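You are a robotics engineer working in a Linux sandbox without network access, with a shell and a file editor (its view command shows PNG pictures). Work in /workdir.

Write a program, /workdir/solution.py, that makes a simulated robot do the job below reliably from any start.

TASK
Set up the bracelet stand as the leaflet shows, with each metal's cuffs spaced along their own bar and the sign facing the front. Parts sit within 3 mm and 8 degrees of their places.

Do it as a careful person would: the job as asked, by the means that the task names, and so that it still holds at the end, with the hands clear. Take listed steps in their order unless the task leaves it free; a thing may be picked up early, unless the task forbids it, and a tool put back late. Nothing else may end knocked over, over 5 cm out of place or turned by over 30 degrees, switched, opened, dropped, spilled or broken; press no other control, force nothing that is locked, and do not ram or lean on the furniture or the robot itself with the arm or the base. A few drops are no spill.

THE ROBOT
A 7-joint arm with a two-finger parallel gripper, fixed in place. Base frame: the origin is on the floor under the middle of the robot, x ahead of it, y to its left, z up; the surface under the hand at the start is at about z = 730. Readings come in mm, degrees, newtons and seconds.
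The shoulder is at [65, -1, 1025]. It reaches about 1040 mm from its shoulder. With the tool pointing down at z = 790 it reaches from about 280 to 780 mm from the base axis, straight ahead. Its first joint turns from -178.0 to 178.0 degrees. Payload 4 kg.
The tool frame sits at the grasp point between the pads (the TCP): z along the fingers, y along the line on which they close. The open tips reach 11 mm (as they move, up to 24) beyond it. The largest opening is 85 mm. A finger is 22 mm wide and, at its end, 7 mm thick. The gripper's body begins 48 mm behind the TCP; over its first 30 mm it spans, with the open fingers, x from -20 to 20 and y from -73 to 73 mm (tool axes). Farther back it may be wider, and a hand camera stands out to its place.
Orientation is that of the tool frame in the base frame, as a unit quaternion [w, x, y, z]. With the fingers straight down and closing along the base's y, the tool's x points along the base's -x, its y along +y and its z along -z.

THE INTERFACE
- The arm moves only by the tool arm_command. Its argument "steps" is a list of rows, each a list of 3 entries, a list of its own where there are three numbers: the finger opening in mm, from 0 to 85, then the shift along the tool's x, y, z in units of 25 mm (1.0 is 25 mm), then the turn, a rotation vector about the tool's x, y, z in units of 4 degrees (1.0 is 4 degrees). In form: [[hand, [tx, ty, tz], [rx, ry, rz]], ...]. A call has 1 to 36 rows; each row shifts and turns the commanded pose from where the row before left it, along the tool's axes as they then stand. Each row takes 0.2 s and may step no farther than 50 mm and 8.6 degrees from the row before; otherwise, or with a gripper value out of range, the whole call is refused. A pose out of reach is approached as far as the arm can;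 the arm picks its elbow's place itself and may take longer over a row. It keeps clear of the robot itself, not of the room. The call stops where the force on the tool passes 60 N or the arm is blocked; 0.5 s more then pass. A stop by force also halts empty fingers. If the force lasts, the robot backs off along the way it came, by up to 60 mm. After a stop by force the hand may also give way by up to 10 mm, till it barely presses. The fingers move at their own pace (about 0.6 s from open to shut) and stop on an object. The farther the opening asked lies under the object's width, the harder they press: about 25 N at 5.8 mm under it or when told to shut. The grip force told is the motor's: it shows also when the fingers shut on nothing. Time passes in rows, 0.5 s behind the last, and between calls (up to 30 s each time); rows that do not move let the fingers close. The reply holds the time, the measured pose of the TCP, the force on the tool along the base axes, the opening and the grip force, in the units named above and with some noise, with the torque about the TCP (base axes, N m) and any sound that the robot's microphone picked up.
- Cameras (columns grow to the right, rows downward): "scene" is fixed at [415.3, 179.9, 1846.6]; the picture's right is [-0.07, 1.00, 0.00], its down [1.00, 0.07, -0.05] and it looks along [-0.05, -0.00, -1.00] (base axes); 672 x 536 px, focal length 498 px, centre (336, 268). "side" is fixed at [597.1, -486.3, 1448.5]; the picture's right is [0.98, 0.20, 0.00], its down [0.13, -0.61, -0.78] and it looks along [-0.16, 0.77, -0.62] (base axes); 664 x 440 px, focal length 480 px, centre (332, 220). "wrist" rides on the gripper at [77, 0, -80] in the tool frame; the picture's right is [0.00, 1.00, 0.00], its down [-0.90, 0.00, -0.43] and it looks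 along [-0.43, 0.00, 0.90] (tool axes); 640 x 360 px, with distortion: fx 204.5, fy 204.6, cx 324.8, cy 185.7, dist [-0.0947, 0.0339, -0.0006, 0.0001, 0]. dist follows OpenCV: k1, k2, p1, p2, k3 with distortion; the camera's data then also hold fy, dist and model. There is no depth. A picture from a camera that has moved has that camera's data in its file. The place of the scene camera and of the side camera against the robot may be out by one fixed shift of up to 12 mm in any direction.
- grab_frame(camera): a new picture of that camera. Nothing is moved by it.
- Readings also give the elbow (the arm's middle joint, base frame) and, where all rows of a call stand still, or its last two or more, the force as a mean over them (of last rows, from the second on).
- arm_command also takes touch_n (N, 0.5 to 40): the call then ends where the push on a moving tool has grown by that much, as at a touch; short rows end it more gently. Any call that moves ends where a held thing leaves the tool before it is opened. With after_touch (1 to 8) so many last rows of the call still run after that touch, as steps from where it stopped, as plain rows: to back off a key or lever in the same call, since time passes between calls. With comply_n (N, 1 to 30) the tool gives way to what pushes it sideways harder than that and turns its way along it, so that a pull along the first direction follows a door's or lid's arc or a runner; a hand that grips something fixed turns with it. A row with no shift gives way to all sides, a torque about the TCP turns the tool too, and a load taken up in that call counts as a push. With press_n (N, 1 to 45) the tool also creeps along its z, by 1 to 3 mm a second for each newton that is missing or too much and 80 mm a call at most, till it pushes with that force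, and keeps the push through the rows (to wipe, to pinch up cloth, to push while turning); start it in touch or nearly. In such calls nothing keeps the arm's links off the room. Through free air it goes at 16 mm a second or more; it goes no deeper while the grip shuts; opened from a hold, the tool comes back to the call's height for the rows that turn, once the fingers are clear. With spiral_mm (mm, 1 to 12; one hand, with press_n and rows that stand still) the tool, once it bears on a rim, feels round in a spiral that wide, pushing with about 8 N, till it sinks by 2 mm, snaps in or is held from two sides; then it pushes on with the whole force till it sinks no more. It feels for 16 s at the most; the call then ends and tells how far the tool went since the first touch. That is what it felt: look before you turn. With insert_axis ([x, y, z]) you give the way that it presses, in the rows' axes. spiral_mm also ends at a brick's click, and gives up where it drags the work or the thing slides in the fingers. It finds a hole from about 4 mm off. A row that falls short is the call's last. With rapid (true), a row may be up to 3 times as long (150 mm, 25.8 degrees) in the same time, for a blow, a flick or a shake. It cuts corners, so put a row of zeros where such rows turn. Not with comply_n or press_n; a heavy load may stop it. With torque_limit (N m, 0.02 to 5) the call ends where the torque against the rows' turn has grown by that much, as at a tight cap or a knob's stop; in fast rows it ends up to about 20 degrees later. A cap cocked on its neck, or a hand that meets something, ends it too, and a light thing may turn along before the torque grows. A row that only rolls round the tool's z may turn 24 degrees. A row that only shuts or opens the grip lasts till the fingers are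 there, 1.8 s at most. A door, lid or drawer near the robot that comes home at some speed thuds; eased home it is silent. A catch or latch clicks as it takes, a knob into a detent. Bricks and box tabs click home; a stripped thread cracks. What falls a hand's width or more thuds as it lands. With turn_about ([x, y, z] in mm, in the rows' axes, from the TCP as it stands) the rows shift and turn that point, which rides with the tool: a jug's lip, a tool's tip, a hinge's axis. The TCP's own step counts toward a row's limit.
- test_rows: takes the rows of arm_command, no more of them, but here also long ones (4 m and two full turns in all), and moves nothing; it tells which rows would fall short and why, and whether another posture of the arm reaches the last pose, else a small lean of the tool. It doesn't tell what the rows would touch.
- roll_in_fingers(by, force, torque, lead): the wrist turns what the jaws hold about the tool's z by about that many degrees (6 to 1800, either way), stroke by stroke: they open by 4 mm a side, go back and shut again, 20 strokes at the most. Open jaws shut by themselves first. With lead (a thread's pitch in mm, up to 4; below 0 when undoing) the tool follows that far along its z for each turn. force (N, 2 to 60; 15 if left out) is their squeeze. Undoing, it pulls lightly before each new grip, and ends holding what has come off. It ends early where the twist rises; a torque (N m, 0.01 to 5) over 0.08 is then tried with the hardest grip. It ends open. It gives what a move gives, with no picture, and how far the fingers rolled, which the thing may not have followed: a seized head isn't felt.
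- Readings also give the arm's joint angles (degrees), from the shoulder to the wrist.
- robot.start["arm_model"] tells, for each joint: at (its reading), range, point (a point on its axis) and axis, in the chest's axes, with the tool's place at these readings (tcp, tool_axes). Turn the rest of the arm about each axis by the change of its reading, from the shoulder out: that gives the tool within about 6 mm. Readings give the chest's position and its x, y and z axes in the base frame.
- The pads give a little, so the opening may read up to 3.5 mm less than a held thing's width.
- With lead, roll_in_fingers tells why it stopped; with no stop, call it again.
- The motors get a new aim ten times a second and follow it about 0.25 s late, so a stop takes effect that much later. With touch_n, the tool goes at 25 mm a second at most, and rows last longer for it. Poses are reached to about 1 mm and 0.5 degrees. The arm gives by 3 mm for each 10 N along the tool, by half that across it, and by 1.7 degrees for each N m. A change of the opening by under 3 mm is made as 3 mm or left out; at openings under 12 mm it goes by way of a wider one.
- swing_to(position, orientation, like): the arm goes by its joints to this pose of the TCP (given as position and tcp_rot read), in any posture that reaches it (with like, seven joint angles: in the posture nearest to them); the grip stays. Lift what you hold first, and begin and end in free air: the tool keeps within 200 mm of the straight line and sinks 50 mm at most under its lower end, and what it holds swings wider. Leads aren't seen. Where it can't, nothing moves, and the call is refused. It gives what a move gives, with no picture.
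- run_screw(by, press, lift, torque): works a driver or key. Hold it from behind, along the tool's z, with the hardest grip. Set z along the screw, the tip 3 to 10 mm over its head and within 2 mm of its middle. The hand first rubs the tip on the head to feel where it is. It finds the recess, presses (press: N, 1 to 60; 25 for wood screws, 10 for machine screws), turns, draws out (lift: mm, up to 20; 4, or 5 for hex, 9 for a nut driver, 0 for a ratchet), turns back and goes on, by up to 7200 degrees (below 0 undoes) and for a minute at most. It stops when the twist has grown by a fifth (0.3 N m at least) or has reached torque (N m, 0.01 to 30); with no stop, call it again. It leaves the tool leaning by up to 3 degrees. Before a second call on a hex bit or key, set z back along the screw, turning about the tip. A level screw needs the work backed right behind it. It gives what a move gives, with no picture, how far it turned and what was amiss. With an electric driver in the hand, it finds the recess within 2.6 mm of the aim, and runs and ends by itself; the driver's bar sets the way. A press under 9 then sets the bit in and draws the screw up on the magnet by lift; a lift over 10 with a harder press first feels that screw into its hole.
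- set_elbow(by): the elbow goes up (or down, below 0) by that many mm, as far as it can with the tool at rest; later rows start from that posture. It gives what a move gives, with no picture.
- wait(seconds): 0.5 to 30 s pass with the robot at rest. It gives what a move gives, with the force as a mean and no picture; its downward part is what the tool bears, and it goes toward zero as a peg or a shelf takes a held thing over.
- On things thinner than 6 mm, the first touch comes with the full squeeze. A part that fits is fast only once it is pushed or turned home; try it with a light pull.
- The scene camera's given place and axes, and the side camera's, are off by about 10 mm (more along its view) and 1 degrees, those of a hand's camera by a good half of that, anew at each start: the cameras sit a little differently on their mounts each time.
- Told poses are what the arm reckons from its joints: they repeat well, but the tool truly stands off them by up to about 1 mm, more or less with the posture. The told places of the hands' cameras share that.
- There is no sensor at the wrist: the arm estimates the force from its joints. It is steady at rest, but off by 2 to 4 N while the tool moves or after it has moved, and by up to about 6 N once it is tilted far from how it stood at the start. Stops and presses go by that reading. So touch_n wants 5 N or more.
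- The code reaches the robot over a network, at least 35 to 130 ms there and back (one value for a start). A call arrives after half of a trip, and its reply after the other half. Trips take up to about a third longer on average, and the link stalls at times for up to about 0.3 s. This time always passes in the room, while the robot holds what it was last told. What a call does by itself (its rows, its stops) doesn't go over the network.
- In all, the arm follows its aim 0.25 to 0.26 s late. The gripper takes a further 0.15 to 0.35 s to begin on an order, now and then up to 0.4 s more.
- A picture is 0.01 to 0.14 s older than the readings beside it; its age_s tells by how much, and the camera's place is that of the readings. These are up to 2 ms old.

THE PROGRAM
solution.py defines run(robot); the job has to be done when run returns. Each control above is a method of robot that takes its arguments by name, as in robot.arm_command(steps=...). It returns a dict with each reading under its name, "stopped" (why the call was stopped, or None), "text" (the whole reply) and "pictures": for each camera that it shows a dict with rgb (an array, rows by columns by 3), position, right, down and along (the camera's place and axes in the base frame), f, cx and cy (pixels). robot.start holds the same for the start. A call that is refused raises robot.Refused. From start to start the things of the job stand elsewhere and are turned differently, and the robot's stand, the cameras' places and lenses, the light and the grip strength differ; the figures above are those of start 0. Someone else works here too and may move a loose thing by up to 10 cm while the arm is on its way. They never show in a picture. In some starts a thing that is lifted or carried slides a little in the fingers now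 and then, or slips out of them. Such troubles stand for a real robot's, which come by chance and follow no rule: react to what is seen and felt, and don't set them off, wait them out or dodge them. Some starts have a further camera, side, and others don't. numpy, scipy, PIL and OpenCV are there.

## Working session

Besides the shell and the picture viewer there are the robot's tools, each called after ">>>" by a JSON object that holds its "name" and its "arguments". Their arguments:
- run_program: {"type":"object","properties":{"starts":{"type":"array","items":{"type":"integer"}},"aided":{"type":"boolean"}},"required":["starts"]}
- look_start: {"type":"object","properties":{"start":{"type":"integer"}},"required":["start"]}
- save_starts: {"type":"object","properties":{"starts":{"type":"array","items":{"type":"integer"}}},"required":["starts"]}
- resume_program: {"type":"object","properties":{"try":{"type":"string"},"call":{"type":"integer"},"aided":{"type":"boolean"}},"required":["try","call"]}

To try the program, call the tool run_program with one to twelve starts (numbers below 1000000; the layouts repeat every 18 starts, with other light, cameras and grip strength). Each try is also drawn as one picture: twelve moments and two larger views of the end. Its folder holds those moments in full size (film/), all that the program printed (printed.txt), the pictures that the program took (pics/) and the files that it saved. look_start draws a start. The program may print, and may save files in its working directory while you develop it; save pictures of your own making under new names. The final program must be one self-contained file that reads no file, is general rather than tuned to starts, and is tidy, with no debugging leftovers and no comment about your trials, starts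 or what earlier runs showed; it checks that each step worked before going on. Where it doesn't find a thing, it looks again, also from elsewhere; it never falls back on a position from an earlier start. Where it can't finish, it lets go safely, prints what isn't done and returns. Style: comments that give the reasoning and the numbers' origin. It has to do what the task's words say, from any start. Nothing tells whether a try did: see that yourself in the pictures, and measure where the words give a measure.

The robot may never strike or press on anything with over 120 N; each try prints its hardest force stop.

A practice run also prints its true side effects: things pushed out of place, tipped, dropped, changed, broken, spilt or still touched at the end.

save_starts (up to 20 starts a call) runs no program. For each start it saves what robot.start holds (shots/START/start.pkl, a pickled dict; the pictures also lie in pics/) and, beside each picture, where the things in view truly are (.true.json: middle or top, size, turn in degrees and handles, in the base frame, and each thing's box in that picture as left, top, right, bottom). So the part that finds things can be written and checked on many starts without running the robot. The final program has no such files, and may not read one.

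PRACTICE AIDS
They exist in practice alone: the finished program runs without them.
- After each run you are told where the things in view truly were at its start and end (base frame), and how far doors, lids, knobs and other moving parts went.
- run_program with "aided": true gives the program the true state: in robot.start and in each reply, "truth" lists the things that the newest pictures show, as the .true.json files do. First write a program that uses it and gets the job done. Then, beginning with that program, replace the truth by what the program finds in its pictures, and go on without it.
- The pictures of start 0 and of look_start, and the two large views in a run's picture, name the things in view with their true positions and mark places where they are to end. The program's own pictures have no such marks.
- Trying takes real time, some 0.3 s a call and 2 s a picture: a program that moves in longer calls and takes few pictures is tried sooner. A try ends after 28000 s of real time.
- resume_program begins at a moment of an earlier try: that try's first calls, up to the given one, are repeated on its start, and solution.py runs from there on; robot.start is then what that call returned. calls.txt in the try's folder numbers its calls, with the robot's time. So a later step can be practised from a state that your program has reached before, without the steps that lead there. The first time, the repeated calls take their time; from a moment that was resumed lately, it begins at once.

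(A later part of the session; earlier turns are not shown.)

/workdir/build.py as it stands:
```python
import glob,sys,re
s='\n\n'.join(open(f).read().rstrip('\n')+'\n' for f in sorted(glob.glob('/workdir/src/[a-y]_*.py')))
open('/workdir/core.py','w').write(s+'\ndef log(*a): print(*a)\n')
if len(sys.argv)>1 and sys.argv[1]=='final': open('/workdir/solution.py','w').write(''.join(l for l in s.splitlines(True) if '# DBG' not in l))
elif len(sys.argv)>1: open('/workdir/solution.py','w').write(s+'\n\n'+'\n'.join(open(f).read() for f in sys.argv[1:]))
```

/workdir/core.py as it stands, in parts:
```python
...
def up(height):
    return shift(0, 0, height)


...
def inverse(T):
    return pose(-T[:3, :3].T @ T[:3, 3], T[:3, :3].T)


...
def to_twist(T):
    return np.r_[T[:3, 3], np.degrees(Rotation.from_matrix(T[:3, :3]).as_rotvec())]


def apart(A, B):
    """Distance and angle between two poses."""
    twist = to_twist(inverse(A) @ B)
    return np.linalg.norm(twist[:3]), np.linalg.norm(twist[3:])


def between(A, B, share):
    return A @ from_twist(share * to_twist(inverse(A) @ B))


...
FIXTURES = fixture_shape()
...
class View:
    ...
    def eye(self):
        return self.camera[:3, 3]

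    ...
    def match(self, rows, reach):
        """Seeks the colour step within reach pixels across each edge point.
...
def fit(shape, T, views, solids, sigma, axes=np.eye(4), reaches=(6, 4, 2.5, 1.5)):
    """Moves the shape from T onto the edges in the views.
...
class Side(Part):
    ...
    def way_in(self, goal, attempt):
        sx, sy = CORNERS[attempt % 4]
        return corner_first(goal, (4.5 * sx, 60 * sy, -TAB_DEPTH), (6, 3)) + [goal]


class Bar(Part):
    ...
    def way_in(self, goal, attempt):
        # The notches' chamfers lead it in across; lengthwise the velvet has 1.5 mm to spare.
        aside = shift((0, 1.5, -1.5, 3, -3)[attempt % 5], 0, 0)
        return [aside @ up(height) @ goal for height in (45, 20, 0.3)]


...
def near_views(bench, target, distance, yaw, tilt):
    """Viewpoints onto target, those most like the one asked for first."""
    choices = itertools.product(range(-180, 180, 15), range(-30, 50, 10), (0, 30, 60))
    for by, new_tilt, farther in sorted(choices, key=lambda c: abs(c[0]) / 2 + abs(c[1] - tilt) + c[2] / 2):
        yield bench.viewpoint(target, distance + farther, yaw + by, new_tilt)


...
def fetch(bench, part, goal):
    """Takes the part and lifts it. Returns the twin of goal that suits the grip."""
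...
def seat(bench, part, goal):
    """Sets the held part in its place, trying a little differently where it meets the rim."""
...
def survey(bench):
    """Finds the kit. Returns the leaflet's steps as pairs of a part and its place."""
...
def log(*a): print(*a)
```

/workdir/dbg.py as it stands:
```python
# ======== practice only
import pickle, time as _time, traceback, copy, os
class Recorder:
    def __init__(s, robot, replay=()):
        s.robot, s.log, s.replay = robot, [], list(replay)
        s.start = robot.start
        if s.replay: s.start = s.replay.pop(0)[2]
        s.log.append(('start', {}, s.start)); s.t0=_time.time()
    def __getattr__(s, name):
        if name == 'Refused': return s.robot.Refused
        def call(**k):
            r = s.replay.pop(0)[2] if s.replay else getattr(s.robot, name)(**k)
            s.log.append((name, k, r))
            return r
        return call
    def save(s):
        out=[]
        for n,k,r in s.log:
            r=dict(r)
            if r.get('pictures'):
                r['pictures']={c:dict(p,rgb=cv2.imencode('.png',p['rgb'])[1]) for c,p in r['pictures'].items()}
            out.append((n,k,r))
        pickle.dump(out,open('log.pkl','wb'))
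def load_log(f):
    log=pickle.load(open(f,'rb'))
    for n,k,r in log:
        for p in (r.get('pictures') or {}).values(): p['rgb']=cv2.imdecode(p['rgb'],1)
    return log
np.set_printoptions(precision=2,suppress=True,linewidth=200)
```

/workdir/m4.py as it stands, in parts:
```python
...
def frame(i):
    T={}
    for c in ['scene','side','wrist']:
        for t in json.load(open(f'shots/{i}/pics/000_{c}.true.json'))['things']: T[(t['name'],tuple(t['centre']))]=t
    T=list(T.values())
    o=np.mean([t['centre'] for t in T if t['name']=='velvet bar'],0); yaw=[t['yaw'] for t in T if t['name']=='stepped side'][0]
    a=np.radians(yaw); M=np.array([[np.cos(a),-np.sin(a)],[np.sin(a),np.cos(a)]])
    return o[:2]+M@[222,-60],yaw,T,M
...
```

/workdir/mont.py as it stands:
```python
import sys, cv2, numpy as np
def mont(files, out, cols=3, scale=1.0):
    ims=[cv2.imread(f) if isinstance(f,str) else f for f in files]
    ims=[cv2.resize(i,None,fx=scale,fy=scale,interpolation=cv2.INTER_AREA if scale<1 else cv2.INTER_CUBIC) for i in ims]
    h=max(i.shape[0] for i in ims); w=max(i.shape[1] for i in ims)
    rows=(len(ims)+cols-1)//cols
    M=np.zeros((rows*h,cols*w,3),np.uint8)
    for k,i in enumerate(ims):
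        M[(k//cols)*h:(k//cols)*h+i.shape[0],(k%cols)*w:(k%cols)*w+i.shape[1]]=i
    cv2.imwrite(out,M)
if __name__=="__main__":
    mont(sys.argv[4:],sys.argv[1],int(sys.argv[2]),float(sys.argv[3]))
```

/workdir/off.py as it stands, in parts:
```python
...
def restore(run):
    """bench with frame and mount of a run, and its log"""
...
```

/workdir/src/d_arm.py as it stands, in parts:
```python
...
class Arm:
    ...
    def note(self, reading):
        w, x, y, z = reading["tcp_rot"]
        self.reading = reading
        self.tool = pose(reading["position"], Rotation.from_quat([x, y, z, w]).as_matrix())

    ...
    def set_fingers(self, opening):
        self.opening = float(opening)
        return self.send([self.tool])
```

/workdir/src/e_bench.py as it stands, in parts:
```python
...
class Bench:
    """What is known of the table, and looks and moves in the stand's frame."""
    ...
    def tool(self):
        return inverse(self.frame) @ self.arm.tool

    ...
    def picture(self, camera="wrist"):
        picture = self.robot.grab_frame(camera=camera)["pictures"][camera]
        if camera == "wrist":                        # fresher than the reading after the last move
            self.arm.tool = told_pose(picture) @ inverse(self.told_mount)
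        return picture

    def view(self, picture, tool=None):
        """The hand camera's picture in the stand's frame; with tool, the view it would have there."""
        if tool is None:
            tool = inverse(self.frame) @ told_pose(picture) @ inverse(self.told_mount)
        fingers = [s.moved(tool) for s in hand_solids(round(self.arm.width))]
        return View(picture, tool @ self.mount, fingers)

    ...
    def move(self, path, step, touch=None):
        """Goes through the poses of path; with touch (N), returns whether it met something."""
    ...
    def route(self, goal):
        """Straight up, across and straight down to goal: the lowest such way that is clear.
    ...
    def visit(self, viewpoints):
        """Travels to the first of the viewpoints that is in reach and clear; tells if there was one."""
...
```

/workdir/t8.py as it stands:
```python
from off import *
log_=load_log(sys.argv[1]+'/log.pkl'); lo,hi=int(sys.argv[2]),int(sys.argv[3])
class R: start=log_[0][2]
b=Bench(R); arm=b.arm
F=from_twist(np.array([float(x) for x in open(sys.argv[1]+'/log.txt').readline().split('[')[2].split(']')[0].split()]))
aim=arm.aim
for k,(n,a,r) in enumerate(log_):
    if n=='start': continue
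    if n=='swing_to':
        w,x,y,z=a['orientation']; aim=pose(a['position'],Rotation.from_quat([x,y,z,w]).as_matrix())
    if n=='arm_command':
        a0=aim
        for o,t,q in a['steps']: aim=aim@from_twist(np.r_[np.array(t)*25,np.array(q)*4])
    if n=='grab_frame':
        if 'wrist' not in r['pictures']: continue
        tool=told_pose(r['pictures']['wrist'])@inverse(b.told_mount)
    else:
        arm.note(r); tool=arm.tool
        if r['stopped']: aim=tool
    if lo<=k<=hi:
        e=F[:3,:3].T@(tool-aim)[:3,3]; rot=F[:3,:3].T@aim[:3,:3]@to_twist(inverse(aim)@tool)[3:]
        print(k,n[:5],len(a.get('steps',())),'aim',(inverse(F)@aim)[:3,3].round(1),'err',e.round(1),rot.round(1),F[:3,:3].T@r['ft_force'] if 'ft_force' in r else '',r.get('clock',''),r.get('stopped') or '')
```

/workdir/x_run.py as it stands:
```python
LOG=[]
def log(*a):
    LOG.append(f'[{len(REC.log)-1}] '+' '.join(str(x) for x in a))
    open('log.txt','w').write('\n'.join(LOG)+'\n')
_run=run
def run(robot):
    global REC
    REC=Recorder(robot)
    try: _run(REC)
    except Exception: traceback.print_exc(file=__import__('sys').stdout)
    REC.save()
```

View /workdir/v/a.png

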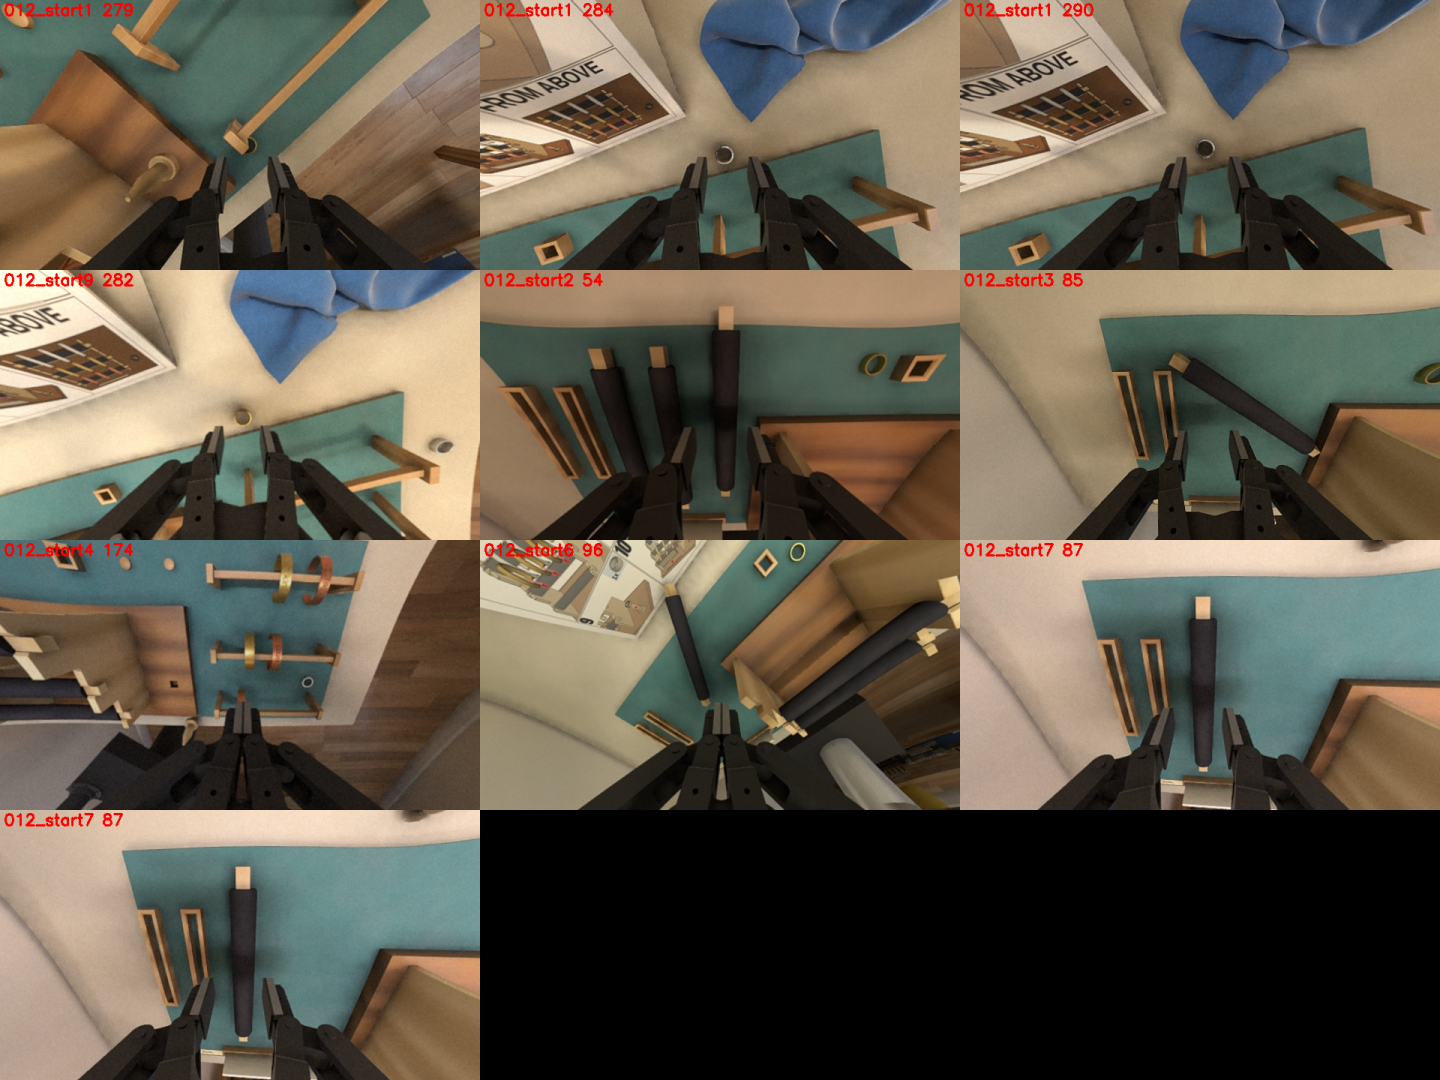

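```bash
cd /workdir && cat > t10.py <<'E'
from off import *
b,L,at=restore('012_start4'); b.things=[]
for k in range(140,len(L)):
    n,a,r=L[k]
    if n=='grab_frame':
        v=at(k); b.frame=b.surveyed_frame; v=b.view(v.picture)
        T,s,seen=fit(FIXTURES,np.eye(4),[v],[],(8,8,0.3,0.05,0.05,2),reaches=(14,9,6,4,2.5,1.5)); print(k,'mat',to_twist(T),round(s,2),seen)
    elif k>162:
        b.arm.note(r); print(k,len(a.get('steps',[])),b.tool[:3,3].round(),r['ft_force'],r['gripper_width'],r['clock'],r['stopped'],r['text'].split('chest axes')[-1][60:])
E
python3 t10.py; tail -3 runs/012_start4/log.txt; python3 t8.py runs/012_start1 284 289 | cut -c1-150 | sed 's/err.*\] \[/ F [/'
```

```text
141 mat [ 0.11 -0.24 -0.18 -0.01 -0.    0.03] 0.6 913
146 mat [-0.09 -0.28 -0.14  0.   -0.01  0.06] 0.6 875
149 mat [ 0.58  0.11  0.27 -0.   -0.03 -0.02] 0.93 281
153 mat [ 0.6   0.01  0.05  0.   -0.01 -0.06] 0.72 140
158 mat [ 0.37  0.07 -0.13  0.01 -0.02 -0.02] 0.3 620
163 mat [ 0.41  0.19 -0.18  0.   -0.01 -0.06] 0.22 599
164 2 [-55. -25. 169.] [-1.5, 0.6, 1.1] 24.8 279.4 None 
165 10 [287.   3. 169.] [0.8, 1.1, -1.2] 24.8 281.9 None 
166 4 [286.   4.  96.] [-0.2, 1.2, 1.4] 24.8 283.3 None 
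167 mat [ 0.32  0.07  0.16 -0.01 -0.03  0.01] 0.53 527
168 6 [288.   4.  41.] [0.5, 0.2, 1.3] 24.8 286.2 None 
169 2 [288.   5.  34.] [0.0, 0.7, 1.3] 24.8 287.2 None 
170 1 [288.   5.  34.] [0.4, 0.6, 1.4] 12.8 288.4 None 
171 mat [ 0.44  0.05  0.06 -0.01 -0.03 -0.05] 0.56 322
172 7 [288.   4.  96.] [-0.3, 1.5, 0.7] 12.8 290.4 None 
173 5 [287.   4. 171.] [0.7, 1.2, -0.2] 0.0 292.2 stopped in row 4: the held thing left the tool; the commanded pose is now the measured one d in row 4: the held thing left the tool; the commanded pose is now the measured one
174 mat [ 0.86 -6.27 -0.14 -0.01  0.02 -0.87] 0.57 842
[167] brass cuff room 4.8 at [287.69  30.09  17.48   0.07  -1.51   0.5 ] moved [ 0.99  0.01 -0.01 -0.   -1.69  1.13] 1.0
[169]   down False [ 0.49 -0.12 -0.25 -0.07 -0.2  -0.26] [0.0, 0.7, 1.3] [10.9, 49.4, -7.2, 80.6, 9.0, 50.0, 24.4]
[171]   in hand [ 0.12  0.3   0.    0.16 -0.29  0.01] 0.93 45 12.8Traceback (most recent call last):
  File "/workdir/t8.py", line 6, in <module>
    aim=arm.aim
        ^^^^^^^
AttributeError: 'Arm' object has no attribute 'aim'
```

```bash
cd /workdir && cat > t11.py <<'E'
import re,glob,sys,numpy as np
np.set_printoptions(precision=1,suppress=True,linewidth=200)
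rows={}
for f in sorted(sum([glob.glob(f'runs/{p}*/log.txt') for p in sys.argv[1:]],[])):
    name=None
    for l in open(f):
        m=re.match(r'\[(\d+)\] (.*) room',l)
        if m: name=m[2].split()[-1]; first=None
        if 'in hand' in l:
            x=np.array(l.split('[')[2].split(']')[0].split(),float); s=float(l.split(']')[2].split()[0])
            if first is None: first=(x,s)
            else:
                d=(x-first[0])[[0,2,4]]; rows.setdefault(name,[]).append(np.r_[first[0][[0,2,4]],d,s])
                if abs(d[:2]).max()>1.8 or abs(d[2])>2.5 or s<first[1]-0.2: print(f[5:-8],l.split()[0],name,first[0][[0,2,4]],first[1],'->',x[[0,2,4]],s)
        if 'seat' in l and 'seat 0 False' not in l: print(f[5:-8],name,l[:70].strip())
for k,v in rows.items(): print(k,len(v),np.mean(v,0),np.std(v,0))
E
python3 t11.py 012
```

```text
012_start1 [303] sign [ 0.6 -4.5  3.7] 0.84 -> [-0.  -1.9 -0.4] 0.98
012_start4 [76] bar [-0.  -2.  -0.7] 0.86 -> [-1.1 -2.4  1.8] 0.97
012_start5 [27] side [-0.2 -0.6  0.1] 0.82 -> [-0.2 -0.6  0.1] 0.5
012_start9 [296] ring [-0.8  3.5 -2.4] 0.75 -> [ 1.2  1.7 -5.7] 0.52
side 16 [-0.2 -0.3 -0.1 -0.1  0.1 -0.   0.9] [0.4 0.4 0.3 0.2 0.1 0.1 0.1]
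bar 18 [ 0.3 -2.  -1.7 -0.2  0.4  0.4  0.9] [0.3 0.7 0.7 0.3 0.6 0.7 0. ]
cuff 31 [-0.4 -0.2 -0.   0.2 -0.2  0.2  0.9] [0.4 0.4 0.4 0.2 0.3 0.3 0.1]
post 3 [ 0.3 -0.9 -0.6 -0.6  0.4  0.4  0.7] [1.3 1.3 1.  0.7 0.9 0.7 0.1]
sign 3 [ 0.7 -2.   1.6 -0.3  1.1 -2.5  0.9] [0.1 1.9 1.6 0.5 1.4 1.2 0.1]
ring 2 [-1.   2.2 -1.3  1.1 -0.9 -1.9  0.7] [0.1 1.3 1.  1.  1.  1.4 0.2]
```

```bash
cd /workdir && cat > x_drop.py <<'E'
def let_fall(bench, part, goal, rng):
    way=part.way_in(goal,0); path=[bench.tool]+bench.route(way[0]@inverse(bench.in_hand))
    d=np.r_[0,np.cumsum([apart(a,b)[0] for a,b in zip(path,path[1:])])]
    s=rng.uniform(0,d[-1]); k=np.searchsorted(d,s)-1
    end=between(path[k],path[k+1],(s-d[k])/(d[k+1]-d[k]))
    bench.move(path[1:k+1]+[end],30)
    where=(bench.tool@bench.in_hand)[:3,3].round()
    bench.arm.set_fingers(part.opening+10); bench.held=None; part.T=None
    bench.move([up(30)@bench.tool],30)
    log('dropped',part.name,where)
def _run(robot):
    bench=Bench(robot); steps=survey(bench)
    rng=np.random.default_rng(int(robot.start['pictures']['wrist']['rgb'].sum()))
    early=bench.frame[1,3]>0
    for part,goal in steps:
        try:
            end=fetch(bench,part,goal)
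            if (early and isinstance(part,(Side,Bar))) or (not early and not isinstance(part,(Side,Bar))): let_fall(bench,part,end,rng)
            else: seat(bench,part,end)
        except Trouble as t:
            log(t); bench.held=None; part.T=None; bench.arm.opening=85; bench.move([up(80)@bench.tool],30)
        if early and part is steps[4][0]: break
    bench.things=[t for t in bench.things if t.T is not None]; bench.arm.opening=85
    for u,v,yaw,tilt in ((-200,40,90,0),(-100,100,150,0),(0,0,90,20),(150,30,90,0),(330,30,60,10),(100,0,20,-10)):
        if bench.visit(near_views(bench,(u,v,0),330,yaw,tilt)): bench.picture()
E
python3 build.py dbg.py x_run.py x_drop.py; python3 -c "import solution"
```

```text
(no output)
```

>>> {"name": "run_program", "arguments": {"starts": [0,1,4,10,13,16]}}

```text
start 0: the program ran to its end; ended at 104 s after 59 calls; force stops 1, the hardest at 73 N; side effects: none; picture: runs/013_start0/film.png
truly, at the start (base frame, mm): stepped side middle [182.0, 583.0, 811.0], turned -45.0 degrees; stepped side middle [216.0, 549.0, 811.0], turned -45.0 degrees; velvet bar middle [245.0, 506.0, 751.0], turned 45.0 degrees; velvet bar middle [284.0, 467.0, 751.0], turned 45.0 degrees; velvet bar middle [323.0, 428.0, 751.0], turned 45.0 degrees; copper cuff middle [657.0, 52.0, 776.0], turned -45.0 degrees; copper cuff middle [552.0, 15.0, 776.0], turned -45.0 degrees; copper cuff middle [762.0, 88.0, 776.0], turned -45.0 degrees; brass cuff middle [620.0, -53.0, 776.0], turned -45.0 degrees; brass cuff middle [623.0, 86.0, 776.0], turned -45.0 degrees; brass cuff middle [728.0, 122.0, 776.0], turned -45.0 degrees; aluminium cuff middle [694.0, 156.0, 776.0], turned -45.0 degrees; aluminium cuff middle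 [691.0, 18.0, 776.0], turned -45.0 degrees; aluminium cuff middle [586.0, -19.0, 776.0], turned -45.0 degrees; shop sign middle [159.0, 363.0, 760.0], turned -45.0 degrees; ring post middle [684.0, 219.0, 776.0], turned 79.0 degrees
truly, at the end (base frame, mm): stepped side middle [227.0, 533.0, 764.0], turned 135.0 degrees; stepped side middle [468.0, 284.0, 761.0], turned -131.0 degrees; velvet bar middle [245.0, 506.0, 751.0], turned 45.0 degrees; velvet bar middle [284.0, 467.0, 751.0], turned 45.0 degrees; velvet bar middle [345.0, 449.0, 751.0], turned 45.0 degrees; copper cuff middle [657.0, 52.0, 776.0], turned -45.0 degrees; copper cuff middle [552.0, 15.0, 776.0], turned -45.0 degrees; copper cuff middle [762.0, 88.0, 776.0], turned -45.0 degrees; brass cuff middle [620.0, -53.0, 776.0], turned -45.0 degrees; brass cuff middle [623.0, 86.0, 776.0], turned -45.0 degrees; brass cuff middle [728.0, 122.0, 776.0], turned -45.0 degrees; aluminium cuff middle [694.0, 156.0, 776.0], turned -45.0 degrees; aluminium cuff middle [691.0, 18.0, 776.0], turned -45.0 degrees; aluminium cuff middle [586.0, -19.0, 776.0], turned -45.0 degrees; shop sign middle [159.0, 363.0, 760.0], turned -45.0 degrees; ring post middle [685.0, 219.0, 776.0], turned 79.0 degrees

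start 1: the program ran to its end; ended at 119 s after 71 calls; force stops 0; side effects: none; picture: runs/013_start1/film.png
truly, at the start (base frame, mm): stepped side middle [252.0, 583.0, 811.0], turned -45.0 degrees; stepped side middle [286.0, 549.0, 811.0], turned -45.0 degrees; velvet bar middle [316.0, 506.0, 751.0], turned 45.0 degrees; velvet bar middle [355.0, 467.0, 751.0], turned 45.0 degrees; velvet bar middle [394.0, 428.0, 751.0], turned 45.0 degrees; copper cuff middle [728.0, 52.0, 776.0], turned -45.0 degrees; copper cuff middle [623.0, 15.0, 776.0], turned -45.0 degrees; copper cuff middle [832.0, 88.0, 776.0], turned -45.0 degrees; brass cuff middle [691.0, -53.0, 776.0], turned -45.0 degrees; brass cuff middle [694.0, 86.0, 776.0], turned -45.0 degrees; brass cuff middle [798.0, 122.0, 776.0], turned -45.0 degrees; aluminium cuff middle [764.0, 156.0, 776.0], turned -45.0 degrees; aluminium cuff middle [762.0, 18.0, 776.0], turned -45.0 degrees; aluminium cuff middle [657.0, -19.0, 776.0], turned -45.0 degrees; shop sign middle [230.0, 363.0, 760.0], turned -45.0 degrees; ring post middle [375.0, 148.0, 767.0], turned -104.0 degrees
truly, at the end (base frame, mm): stepped side middle [255.0, 581.0, 754.0], turned -140.0 degrees; stepped side middle [588.0, 147.0, 761.0], turned -178.0 degrees; velvet bar middle [315.0, 507.0, 751.0], turned 45.0 degrees; velvet bar middle [334.0, 488.0, 751.0], turned 45.0 degrees; velvet bar middle [360.0, 458.0, 751.0], turned 45.0 degrees; copper cuff middle [728.0, 52.0, 776.0], turned -45.0 degrees; copper cuff middle [623.0, 15.0, 776.0], turned -45.0 degrees; copper cuff middle [832.0, 88.0, 776.0], turned -45.0 degrees; brass cuff middle [691.0, -53.0, 776.0], turned -45.0 degrees; brass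 cuff middle [694.0, 86.0, 776.0], turned -45.0 degrees; brass cuff middle [798.0, 122.0, 776.0], turned -45.0 degrees; aluminium cuff middle [764.0, 156.0, 776.0], turned -45.0 degrees; aluminium cuff middle [762.0, 18.0, 776.0], turned -45.0 degrees; aluminium cuff middle [657.0, -19.0, 776.0], turned -45.0 degrees; shop sign middle [230.0, 363.0, 760.0], turned -45.0 degrees; ring post middle [375.0, 148.0, 767.0], turned -104.0 degrees

start 4: the program ran to its end; ended at 104 s after 60 calls; force stops 0; side effects: none; picture: runs/013_start4/film.png
truly, at the start (base frame, mm): stepped side middle [182.0, 654.0, 811.0], turned -45.0 degrees; stepped side middle [216.0, 620.0, 811.0], turned -45.0 degrees; velvet bar middle [245.0, 576.0, 751.0], turned 45.0 degrees; velvet bar middle [284.0, 537.0, 751.0], turned 45.0 degrees; velvet bar middle [323.0, 499.0, 751.0], turned 45.0 degrees; copper cuff middle [657.0, 122.0, 776.0], turned -45.0 degrees; copper cuff middle [552.0, 86.0, 776.0], turned -45.0 degrees; copper cuff middle [762.0, 159.0, 776.0], turned -45.0 degrees; brass cuff middle [620.0, 18.0, 776.0], turned -45.0 degrees; brass cuff middle [623.0, 156.0, 776.0], turned -45.0 degrees; brass cuff middle [728.0, 193.0, 776.0], turned -45.0 degrees; aluminium cuff middle [694.0, 227.0, 776.0], turned -45.0 degrees; aluminium cuff middle [691.0, 88.0, 776.0], turned -45.0 degrees; aluminium cuff middle [586.0, 52.0, 776.0], turned -45.0 degrees; shop sign middle [159.0, 433.0, 760.0], turned -45.0 degrees; ring post middle [416.0, 105.0, 767.0], turned -86.0 degrees
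truly, at the end (base frame, mm): stepped side middle [332.0, 493.0, 767.0], turned 137.0 degrees; stepped side middle [251.0, 639.0, 761.0], turned 134.0 degrees; velvet bar middle [235.0, 587.0, 751.0], turned 44.0 degrees; velvet bar middle [307.0, 515.0, 751.0], turned 45.0 degrees; velvet bar middle [324.0, 498.0, 751.0], turned 45.0 degrees; copper cuff middle [657.0, 122.0, 776.0], turned -45.0 degrees; copper cuff middle [552.0, 86.0, 776.0], turned -45.0 degrees; copper cuff middle [762.0, 159.0, 776.0], turned -45.0 degrees; brass cuff middle [620.0, 18.0, 776.0], turned -45.0 degrees; brass cuff middle [623.0, 156.0, 776.0], turned -45.0 degrees; brass cuff middle [728.0, 193.0, 776.0], turned -45.0 degrees; aluminium cuff middle [694.0, 227.0, 776.0], turned -45.0 degrees; aluminium cuff middle [691.0, 88.0, 776.0], turned -45.0 degrees; aluminium cuff middle [586.0, 52.0, 776.0], turned -45.0 degrees; shop sign middle [159.0, 433.0, 760.0], turned -45.0 degrees; ring post middle [416.0, 105.0, 767.0], turned -86.0 degrees

start 10: the program ran to its end; ended at 381 s after 243 calls; force stops 0; side effects: none; picture: runs/013_start10/film.png
truly, at the start (base frame, mm): stepped side middle [491.0, 284.0, 811.0], turned -90.0 degrees; stepped side middle [491.0, 236.0, 811.0], turned -90.0 degrees; velvet bar middle [481.0, 184.0, 751.0], turned 0.0 degrees; velvet bar middle [481.0, 129.0, 751.0], turned 0.0 degrees; velvet bar middle [481.0, 74.0, 751.0], turned 0.0 degrees; copper cuff middle [451.0, -428.0, 776.0], turned -90.0 degrees; copper cuff middle [351.0, -380.0, 776.0], turned -90.0 degrees; copper cuff middle [551.0, -476.0, 776.0], turned -90.0 degrees; brass cuff middle [351.0, -476.0, 776.0], turned -90.0 degrees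; brass cuff middle [451.0, -380.0, 776.0], turned -90.0 degrees; brass cuff middle [551.0, -428.0, 776.0], turned -90.0 degrees; aluminium cuff middle [551.0, -380.0, 776.0], turned -90.0 degrees; aluminium cuff middle [451.0, -476.0, 776.0], turned -90.0 degrees; aluminium cuff middle [351.0, -428.0, 776.0], turned -90.0 degrees; shop sign middle [319.0, 144.0, 760.0], turned -90.0 degrees; ring post middle [630.0, -291.0, 767.0], turned -18.0 degrees
truly, at the end (base frame, mm): stepped side middle [492.0, 284.0, 811.0], turned -90.0 degrees; stepped side middle [420.0, -197.0, 816.0], turned -90.0 degrees; velvet bar middle [481.0, -102.0, 821.0], turned -89.0 degrees; velvet bar middle [421.0, -90.0, 804.0], turned -90.0 degrees; velvet bar middle [358.0, -92.0, 792.0], turned -90.0 degrees; copper cuff middle [451.0, -422.0, 776.0], turned -106.0 degrees; copper cuff middle [353.0, -382.0, 776.0], turned -92.0 degrees; copper cuff middle [551.0, -504.0, 776.0], turned -81.0 degrees; brass cuff middle [406.0, -36.0, 787.0], turned -91.0 degrees; brass cuff middle [481.0, -142.0, 763.0], turned -2.0 degrees; brass cuff middle [552.0, -439.0, 775.0], turned -84.0 degrees; aluminium cuff middle [552.0, -377.0, 776.0], turned -90.0 degrees; aluminium cuff middle [516.0, -394.0, 745.0], turned -1.0 degrees; aluminium cuff middle [482.0, -24.0, 763.0], turned -3.0 degrees; shop sign middle [319.0, 144.0, 760.0], turned -90.0 degrees; ring post middle [700.0, -311.0, 747.0], turned 76.0 degrees

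start 13: the program ran to its end; ended at 122 s after 67 calls; force stops 0; side effects: none; picture: runs/013_start13/film.png
truly, at the start (base frame, mm): stepped side middle [491.0, 384.0, 811.0], turned -90.0 degrees; stepped side middle [491.0, 336.0, 811.0], turned -90.0 degrees; velvet bar middle [481.0, 284.0, 751.0], turned 0.0 degrees; velvet bar middle [481.0, 229.0, 751.0], turned 0.0 degrees; velvet bar middle [481.0, 174.0, 751.0], turned 0.0 degrees; copper cuff middle [451.0, -328.0, 776.0], turned -90.0 degrees; copper cuff middle [351.0, -280.0, 776.0], turned -90.0 degrees; copper cuff middle [551.0, -376.0, 776.0], turned -90.0 degrees; brass cuff middle [351.0, -376.0, 776.0], turned -90.0 degrees; brass cuff middle [451.0, -280.0, 776.0], turned -90.0 degrees; brass cuff middle [551.0, -328.0, 776.0], turned -90.0 degrees; aluminium cuff middle [551.0, -280.0, 776.0], turned -90.0 degrees; aluminium cuff middle [451.0, -376.0, 776.0], turned -90.0 degrees; aluminium cuff middle [351.0, -328.0, 776.0], turned -90.0 degrees; shop sign middle [319.0, 244.0, 760.0], turned -90.0 degrees; ring post middle [585.0, -73.0, 776.0], turned 81.0 degrees
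truly, at the end (base frame, mm): stepped side middle [492.0, 315.0, 764.0], turned 90.0 degrees; stepped side middle [447.0, -117.0, 761.0], turned 162.0 degrees; velvet bar middle [481.0, 285.0, 751.0], turned 0.0 degrees; velvet bar middle [480.0, 191.0, 751.0], turned -2.0 degrees; velvet bar middle [440.0, 86.0, 769.0], turned 37.0 degrees; copper cuff middle [451.0, -328.0, 776.0], turned -90.0 degrees; copper cuff middle [351.0, -280.0, 776.0], turned -90.0 degrees; copper cuff middle [551.0, -376.0, 776.0], turned -90.0 degrees; brass cuff middle [351.0, -376.0, 776.0], turned -90.0 degrees; brass cuff middle [451.0, -280.0, 776.0], turned -90.0 degrees; brass cuff middle [551.0, -328.0, 776.0], turned -90.0 degrees; aluminium cuff middle [551.0, -280.0, 776.0], turned -90.0 degrees; aluminium cuff middle [451.0, -376.0, 776.0], turned -90.0 degrees; aluminium cuff middle [351.0, -328.0, 776.0], turned -90.0 degrees; shop sign middle [319.0, 244.0, 760.0], turned -90.0 degrees; ring post middle [585.0, -73.0, 776.0], turned 81.0 degrees

start 16: the program ran to its end; ended at 382 s after 239 calls; force stops 0; side effects: display post on the floor; picture: runs/013_start16/film.png
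truly, at the start (base frame, mm): stepped side middle [491.0, 284.0, 811.0], turned -90.0 degrees; stepped side middle [491.0, 236.0, 811.0], turned -90.0 degrees; velvet bar middle [481.0, 184.0, 751.0], turned 0.0 degrees; velvet bar middle [481.0, 129.0, 751.0], turned 0.0 degrees; velvet bar middle [481.0, 74.0, 751.0], turned 0.0 degrees; copper cuff middle [451.0, -428.0, 776.0], turned -90.0 degrees; copper cuff middle [351.0, -380.0, 776.0], turned -90.0 degrees; copper cuff middle [551.0, -476.0, 776.0], turned -90.0 degrees; brass cuff middle [351.0, -476.0, 776.0], turned -90.0 degrees; brass cuff middle [451.0, -380.0, 776.0], turned -90.0 degrees; brass cuff middle [551.0, -428.0, 776.0], turned -90.0 degrees; aluminium cuff middle [551.0, -380.0, 776.0], turned -90.0 degrees; aluminium cuff middle [451.0, -476.0, 776.0], turned -90.0 degrees; aluminium cuff middle [351.0, -428.0, 776.0], turned -90.0 degrees; shop sign middle [319.0, 144.0, 760.0], turned -90.0 degrees; ring post middle [270.0, -212.0, 767.0], turned -133.0 degrees
truly, at the end (base frame, mm): stepped side middle [422.0, 7.0, 816.0], turned -90.0 degrees; stepped side middle [421.0, -193.0, 816.0], turned -90.0 degrees; velvet bar middle [484.0, -93.0, 878.0], turned -90.0 degrees; velvet bar middle [421.0, -92.0, 848.0], turned -90.0 degrees; velvet bar middle [360.0, -93.0, 818.0], turned -90.0 degrees; copper cuff middle [451.0, -428.0, 776.0], turned -90.0 degrees; copper cuff middle [351.0, -350.0, 775.0], turned -90.0 degrees; copper cuff middle [492.0, -317.0, 766.0], turned -93.0 degrees; brass cuff middle [399.0, -115.0, 763.0], turned 85.0 degrees; brass cuff middle [376.0, -239.0, 763.0], turned -96.0 degrees; brass cuff middle [552.0, -429.0, 776.0], turned -91.0 degrees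; aluminium cuff middle [677.0, -231.0, 737.0], turned -20.0 degrees; aluminium cuff middle [700.0, -237.0, 756.0], turned -98.0 degrees; aluminium cuff middle [432.0, -411.0, 766.0], turned -92.0 degrees; shop sign middle [346.0, 54.0, 807.0], turned -90.0 degrees; ring post middle [116.0, -613.0, 11.0], turned 153.0 degrees
```

```bash
cd /workdir && for i in 0 1 4 10 13 16; do echo "== $i"; grep -v "survey\|room\|down\|in hand\|seat\|placed" runs/013_start$i/log.txt | sed 's/  */ /g' | cut -c1-90; done | paste -sd' ' | fold -w 4000; cat > t10.py <<'E'
from off import *
ims=[]
for i,ks in ((0,[0]),(1,[0,3]),(4,[0]),(13,[0,3]),(10,[3,4]),(16,[2,3,4,0])):
    L=load_log(f'runs/013_start{i}/log.pkl'); P=[r['pictures']['wrist'] for n,a,r in L if n=='grab_frame'][-6:]
    for k in ks:
        im=P[k]['rgb'][20:300,130:530,::-1].copy(); cv2.putText(im,f'{i} {k}',(5,20),0,0.7,(0,0,255),2); ims.append(im)
mont(ims,'v/a.png',4,1)
E
python3 t10.py
```

```text
== 0 [28] dropped side [-46. 63. 50.] [38] dropped side [-246. 67. 59.] [40] the bar is not where it was [43] the arm stopped on its way: stopped in row 3: the force on the tool passed its limit  [46] the bar is not where it was == 1 [29] dropped side [92. 4. 45.] [40] dropped side [-302. 72. 63.] [50] dropped bar [-143. 51. 57.] [52] the bar is not where it was [58] the fingers met something over the bar == 4 [29] dropped side [-266. 81. 62.] [39] dropped side [-212. 65. 60.] [41] the bar is not where it was [44] the bar is not where it was [47] the bar is not where it was == 10 [52] the side does not go into its place [60] the side slipped out of the fingers [114] dropped aluminium cuff [ 32. 70. 174.] [124] dropped aluminium cuff [331. 57. 122.] [134] dropped aluminium cuff [287. 130. 85.] [144] dropped brass cuff [-54.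 -0. 152.] [155] dropped brass cuff [ 95. 37. 174.] [165] dropped brass cuff [335. 131. 126.] [175] dropped copper cuff [288. -70. 107.] [185] dropped copper cuff [327. 31. 138.] [195] dropped copper cuff [357. 129. 146.] [202] the post slipped out of the fingers [213] dropped ring [ -7. 150. 154.] [224] dropped ring [207. 6. 81.] [229] the sign is not where it was == 13 [28] dropped side [44. 37. 50.] [38] dropped side [-255. 71. 63.] [48] dropped bar [-83. 14. 80.] [50] the bar is not where it was [53] the bar is not where it was == 16 [110] dropped aluminium cuff [299. -37. 158.] [120] dropped aluminium cuff [130. 95. 168.] [130] dropped aluminium cuff [ 85. 83. 173.] [140] dropped brass cuff [ 22. 31. 174.] [150] dropped brass cuff [113. 41. 173.] [160] dropped brass cuff [335. 131. 150.] [170] dropped copper cuff [257. -54. 141.] [174] the fingers met something over the copper cuff [185] dropped copper cuff [222. 82. 175.] [195] dropped post [ 134. -114. 49.] [206] dropped ring [221. 184. 58.] [216] dropped ring [ 77. 78. 165.] [227] dropped sign [-139. -77. 88.]
```

View /workdir/v/a.png

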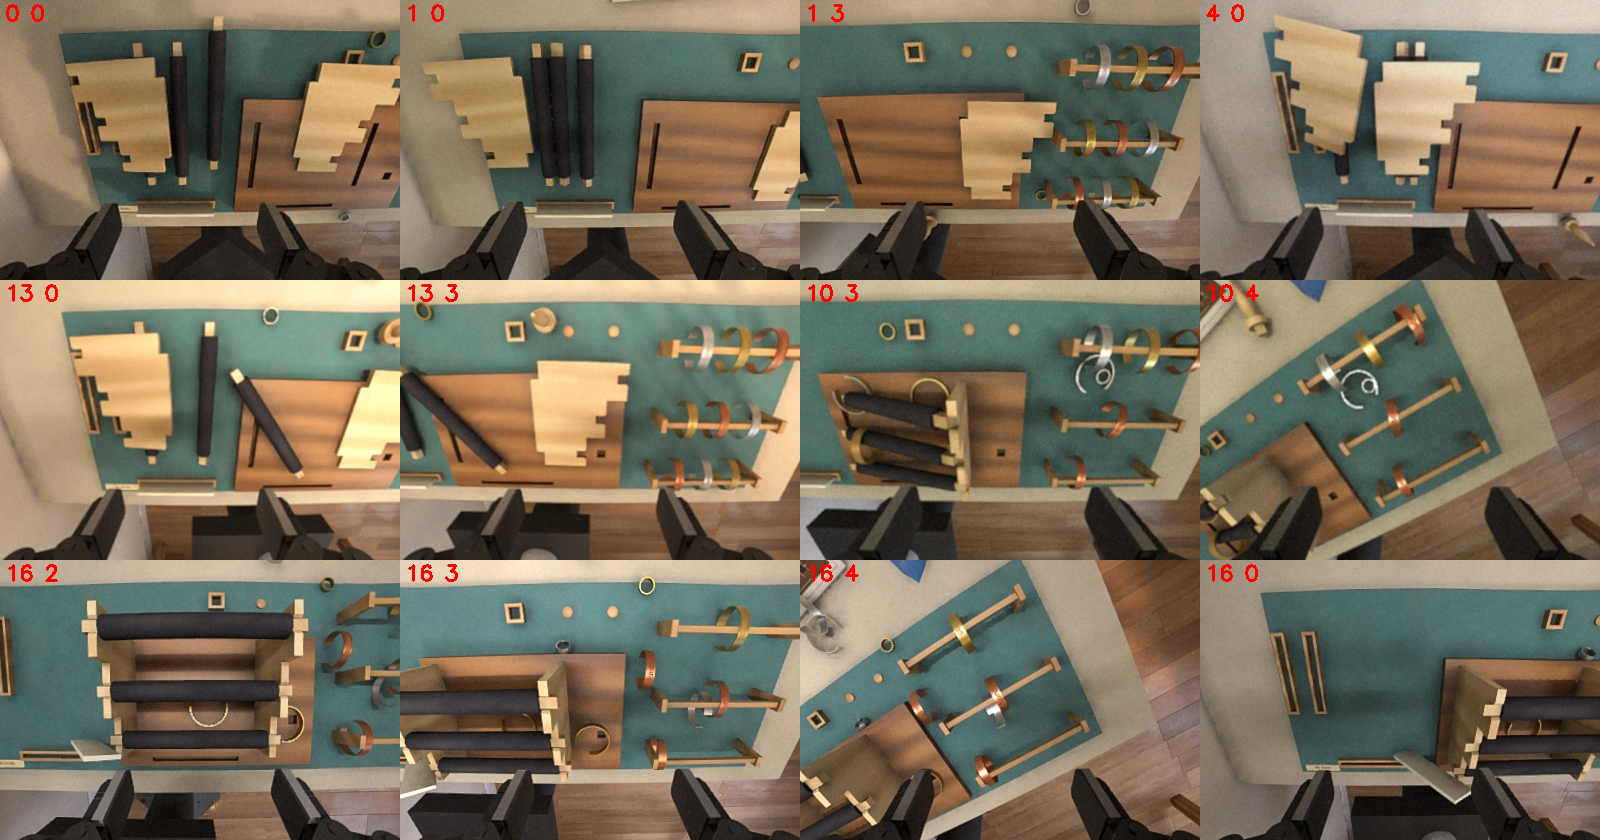

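```bash
cd /workdir && head -18 runs/013_start10/log.txt | sed 's/  */ /g' | cut -c1-125; grep -A4 "post room" runs/013_start10/log.txt | cut -c1-120; sed -n 198,203p runs/013_start10/calls.txt; cat > t10.py <<'E'
from off import *
b,L,at=restore('013_start10'); b.things=[]
for k in range(18,56):
    n,a,r=L[k]
    if n=='grab_frame':
        v=at(k); b.frame=b.surveyed_frame; v=b.view(v.picture)
        T,s,seen=fit(FIXTURES,np.eye(4),[v],[],(8,8,0.3,0.05,0.05,2),reaches=(14,9,6,4,2.5,1.5)); print(k,'mat',to_twist(T),round(s,2),seen)
for k in range(198,203):
    n,a,r=L[k]
    if n!='grab_frame': b.arm.note(r); print(k,len(a.get('steps',[])),b.tool[:3,3].round(),r['gripper_width'],r['stopped'])
E
python3 t10.py
```

```text
[20] survey 0.9573914782956592 [420.54 -92.75 757.03 0.04 0.07 -90.03] [-4.13 3.2 13.63 -0.61 0.15 -0.24]
[22] side room 4.7 at [-329.22 69.81 -4.71 -0.03 0.26 0.01] moved [-0.22 -0.05 0.32 -0.04 0.16 0.05] 0.91
[24] down False [-0.15 -0.41 -0.41 -0.19 -0.09 0.43] [1.8, -0.4, 2.7] [27.6, 33.0, -5.4, 101.7, 13.3, 37.7, -42.3]
[26] in hand [ 0. 0.68 0.15 -0.22 0.13 -0.15] 0.89 106 9.3
[29] in hand [-0.29 0.68 2.43 -0.4 0.23 0.1 ] 0.94 139 9.0
[31] seat 0 False [0.1 0.38 3.66] [0.7, 2.0, 7.6] [-37.7, 24.3, -8.4, 116.8, -2.5, 30.3, 32.2]
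[34] in hand [-0.2 0.67 2.4 0.34 -0. 0.02] 0.86 139 9.0
[36] seat 1 False [ 0.2 -0.29 3.6 ] [-1.2, 1.3, 8.7] [-39.5, 24.5, -10.2, 116.7, -1.6, 30.6, 31.8]
[39] in hand [-0.25 0.76 2.51 -0.45 0.01 0.14] 0.79 139 9.0
[41] seat 2 False [ 0.34 -1.01 3.52] [1.8, 0.8, 8.0] [-40.1, 24.6, -11.0, 116.5, -0.8, 30.9, 30.9]
[44] in hand [-0.3 0.65 2.58 -0.24 0.22 0.08] 0.91 140 9.0
[46] seat 3 False [-0.27 0.45 3.36] [0.0, -0.1, 5.4] [-39.5, 24.5, -10.3, 116.7, -1.5, 30.4, 31.7]
[49] in hand [-0.15 0.67 2.43 0.11 -0.22 0.08] 0.84 140 9.0
[51] seat 4 False [0.64 0.03 3.59] [-0.7, 0.3, 9.8] [-39.5, 24.6, -10.1, 116.6, -2.0, 30.5, 32.5]
[52] the side does not go into its place
[55] side room 4.8 at [-377.26 70.38 -4.52 0.28 0.38 0.09] moved [-1. -0.35 -0.09 -0.08 0.23 0.44] 0.94
[57] down False [ 0.1 -0.04 -0.23 -0.12 0. 0.21] [0.8, 1.4, 1.5] [25.0, 40.8, -12.4, 85.9, 9.7, 54.0, -40.2]
[59] in hand [-0.16 0.66 -0.23 -0.08 -0.45 -0.01] 0.82 92 9.0
[197] post room 4.8 at [197.93 207.8  -13.73  -0.46   0.23  90.  ] moved [-0.33 -0.07 -0.03 -0.11 -0.    0.  ] 0.71
[199]   down False [ 0.12  0.65  0.71  0.06 -0.06 -0.23] [1.0, -0.1, 3.0] [-30.8, 60.3, -9.2, 57.5, 9.3, 63.1, 22.3]
[201]   in hand [-0.45  0.5   0.47  0.33  1.6  -0.01] 0.72 82 16.3
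[202] the post slipped out of the fingers
[205] ring room 4.7 at [-145.18  211.21  -22.94   -0.     -0.     90.  ] moved [-0.59  1.02 -0.02 -0.    0.   -0.  ] 0.7
198 313.8 s arm_command
199 314.7 s arm_command
200 315.9 s arm_command
201 315.9 s grab_frame
202 317.5 s arm_command
203 319.0 s arm_command
20 mat [-0.14 -0.06  0.22 -0.    0.   -0.01] 0.94 837
22 mat [ 0.43  0.87  0.19  0.   -0.03  0.19] 0.88 400
26 mat [ 0.15 -0.64 -0.09 -0.01 -0.01 -0.01] 0.86 247
29 mat [ 0.04 -0.05 -0.19 -0.02 -0.05  0.03] 0.79 728
34 mat [ 0.08 -0.19 -0.05 -0.02  0.01  0.05] 0.85 773
39 mat [-0.3  -0.17  0.05 -0.06  0.03  0.02] 0.84 781
44 mat [ 0.62  0.43  0.16  0.03 -0.05 -0.03] 0.73 707
49 mat [ 0.02  0.53 -0.14  0.01 -0.02  0.01] 0.79 729
55 mat [-0.02  0.17 -0.29 -0.   -0.02  0.08] 0.84 373
198 5 [198. 209.  33.] 34.9 None
199 2 [198. 209.  24.] 34.9 None
200 1 [198. 209.  24.] 16.3 None
202 7 [197. 209.  83.] 0.0 stopped in row 6: the held thing left the tool; the commanded pose is now the measured one
```

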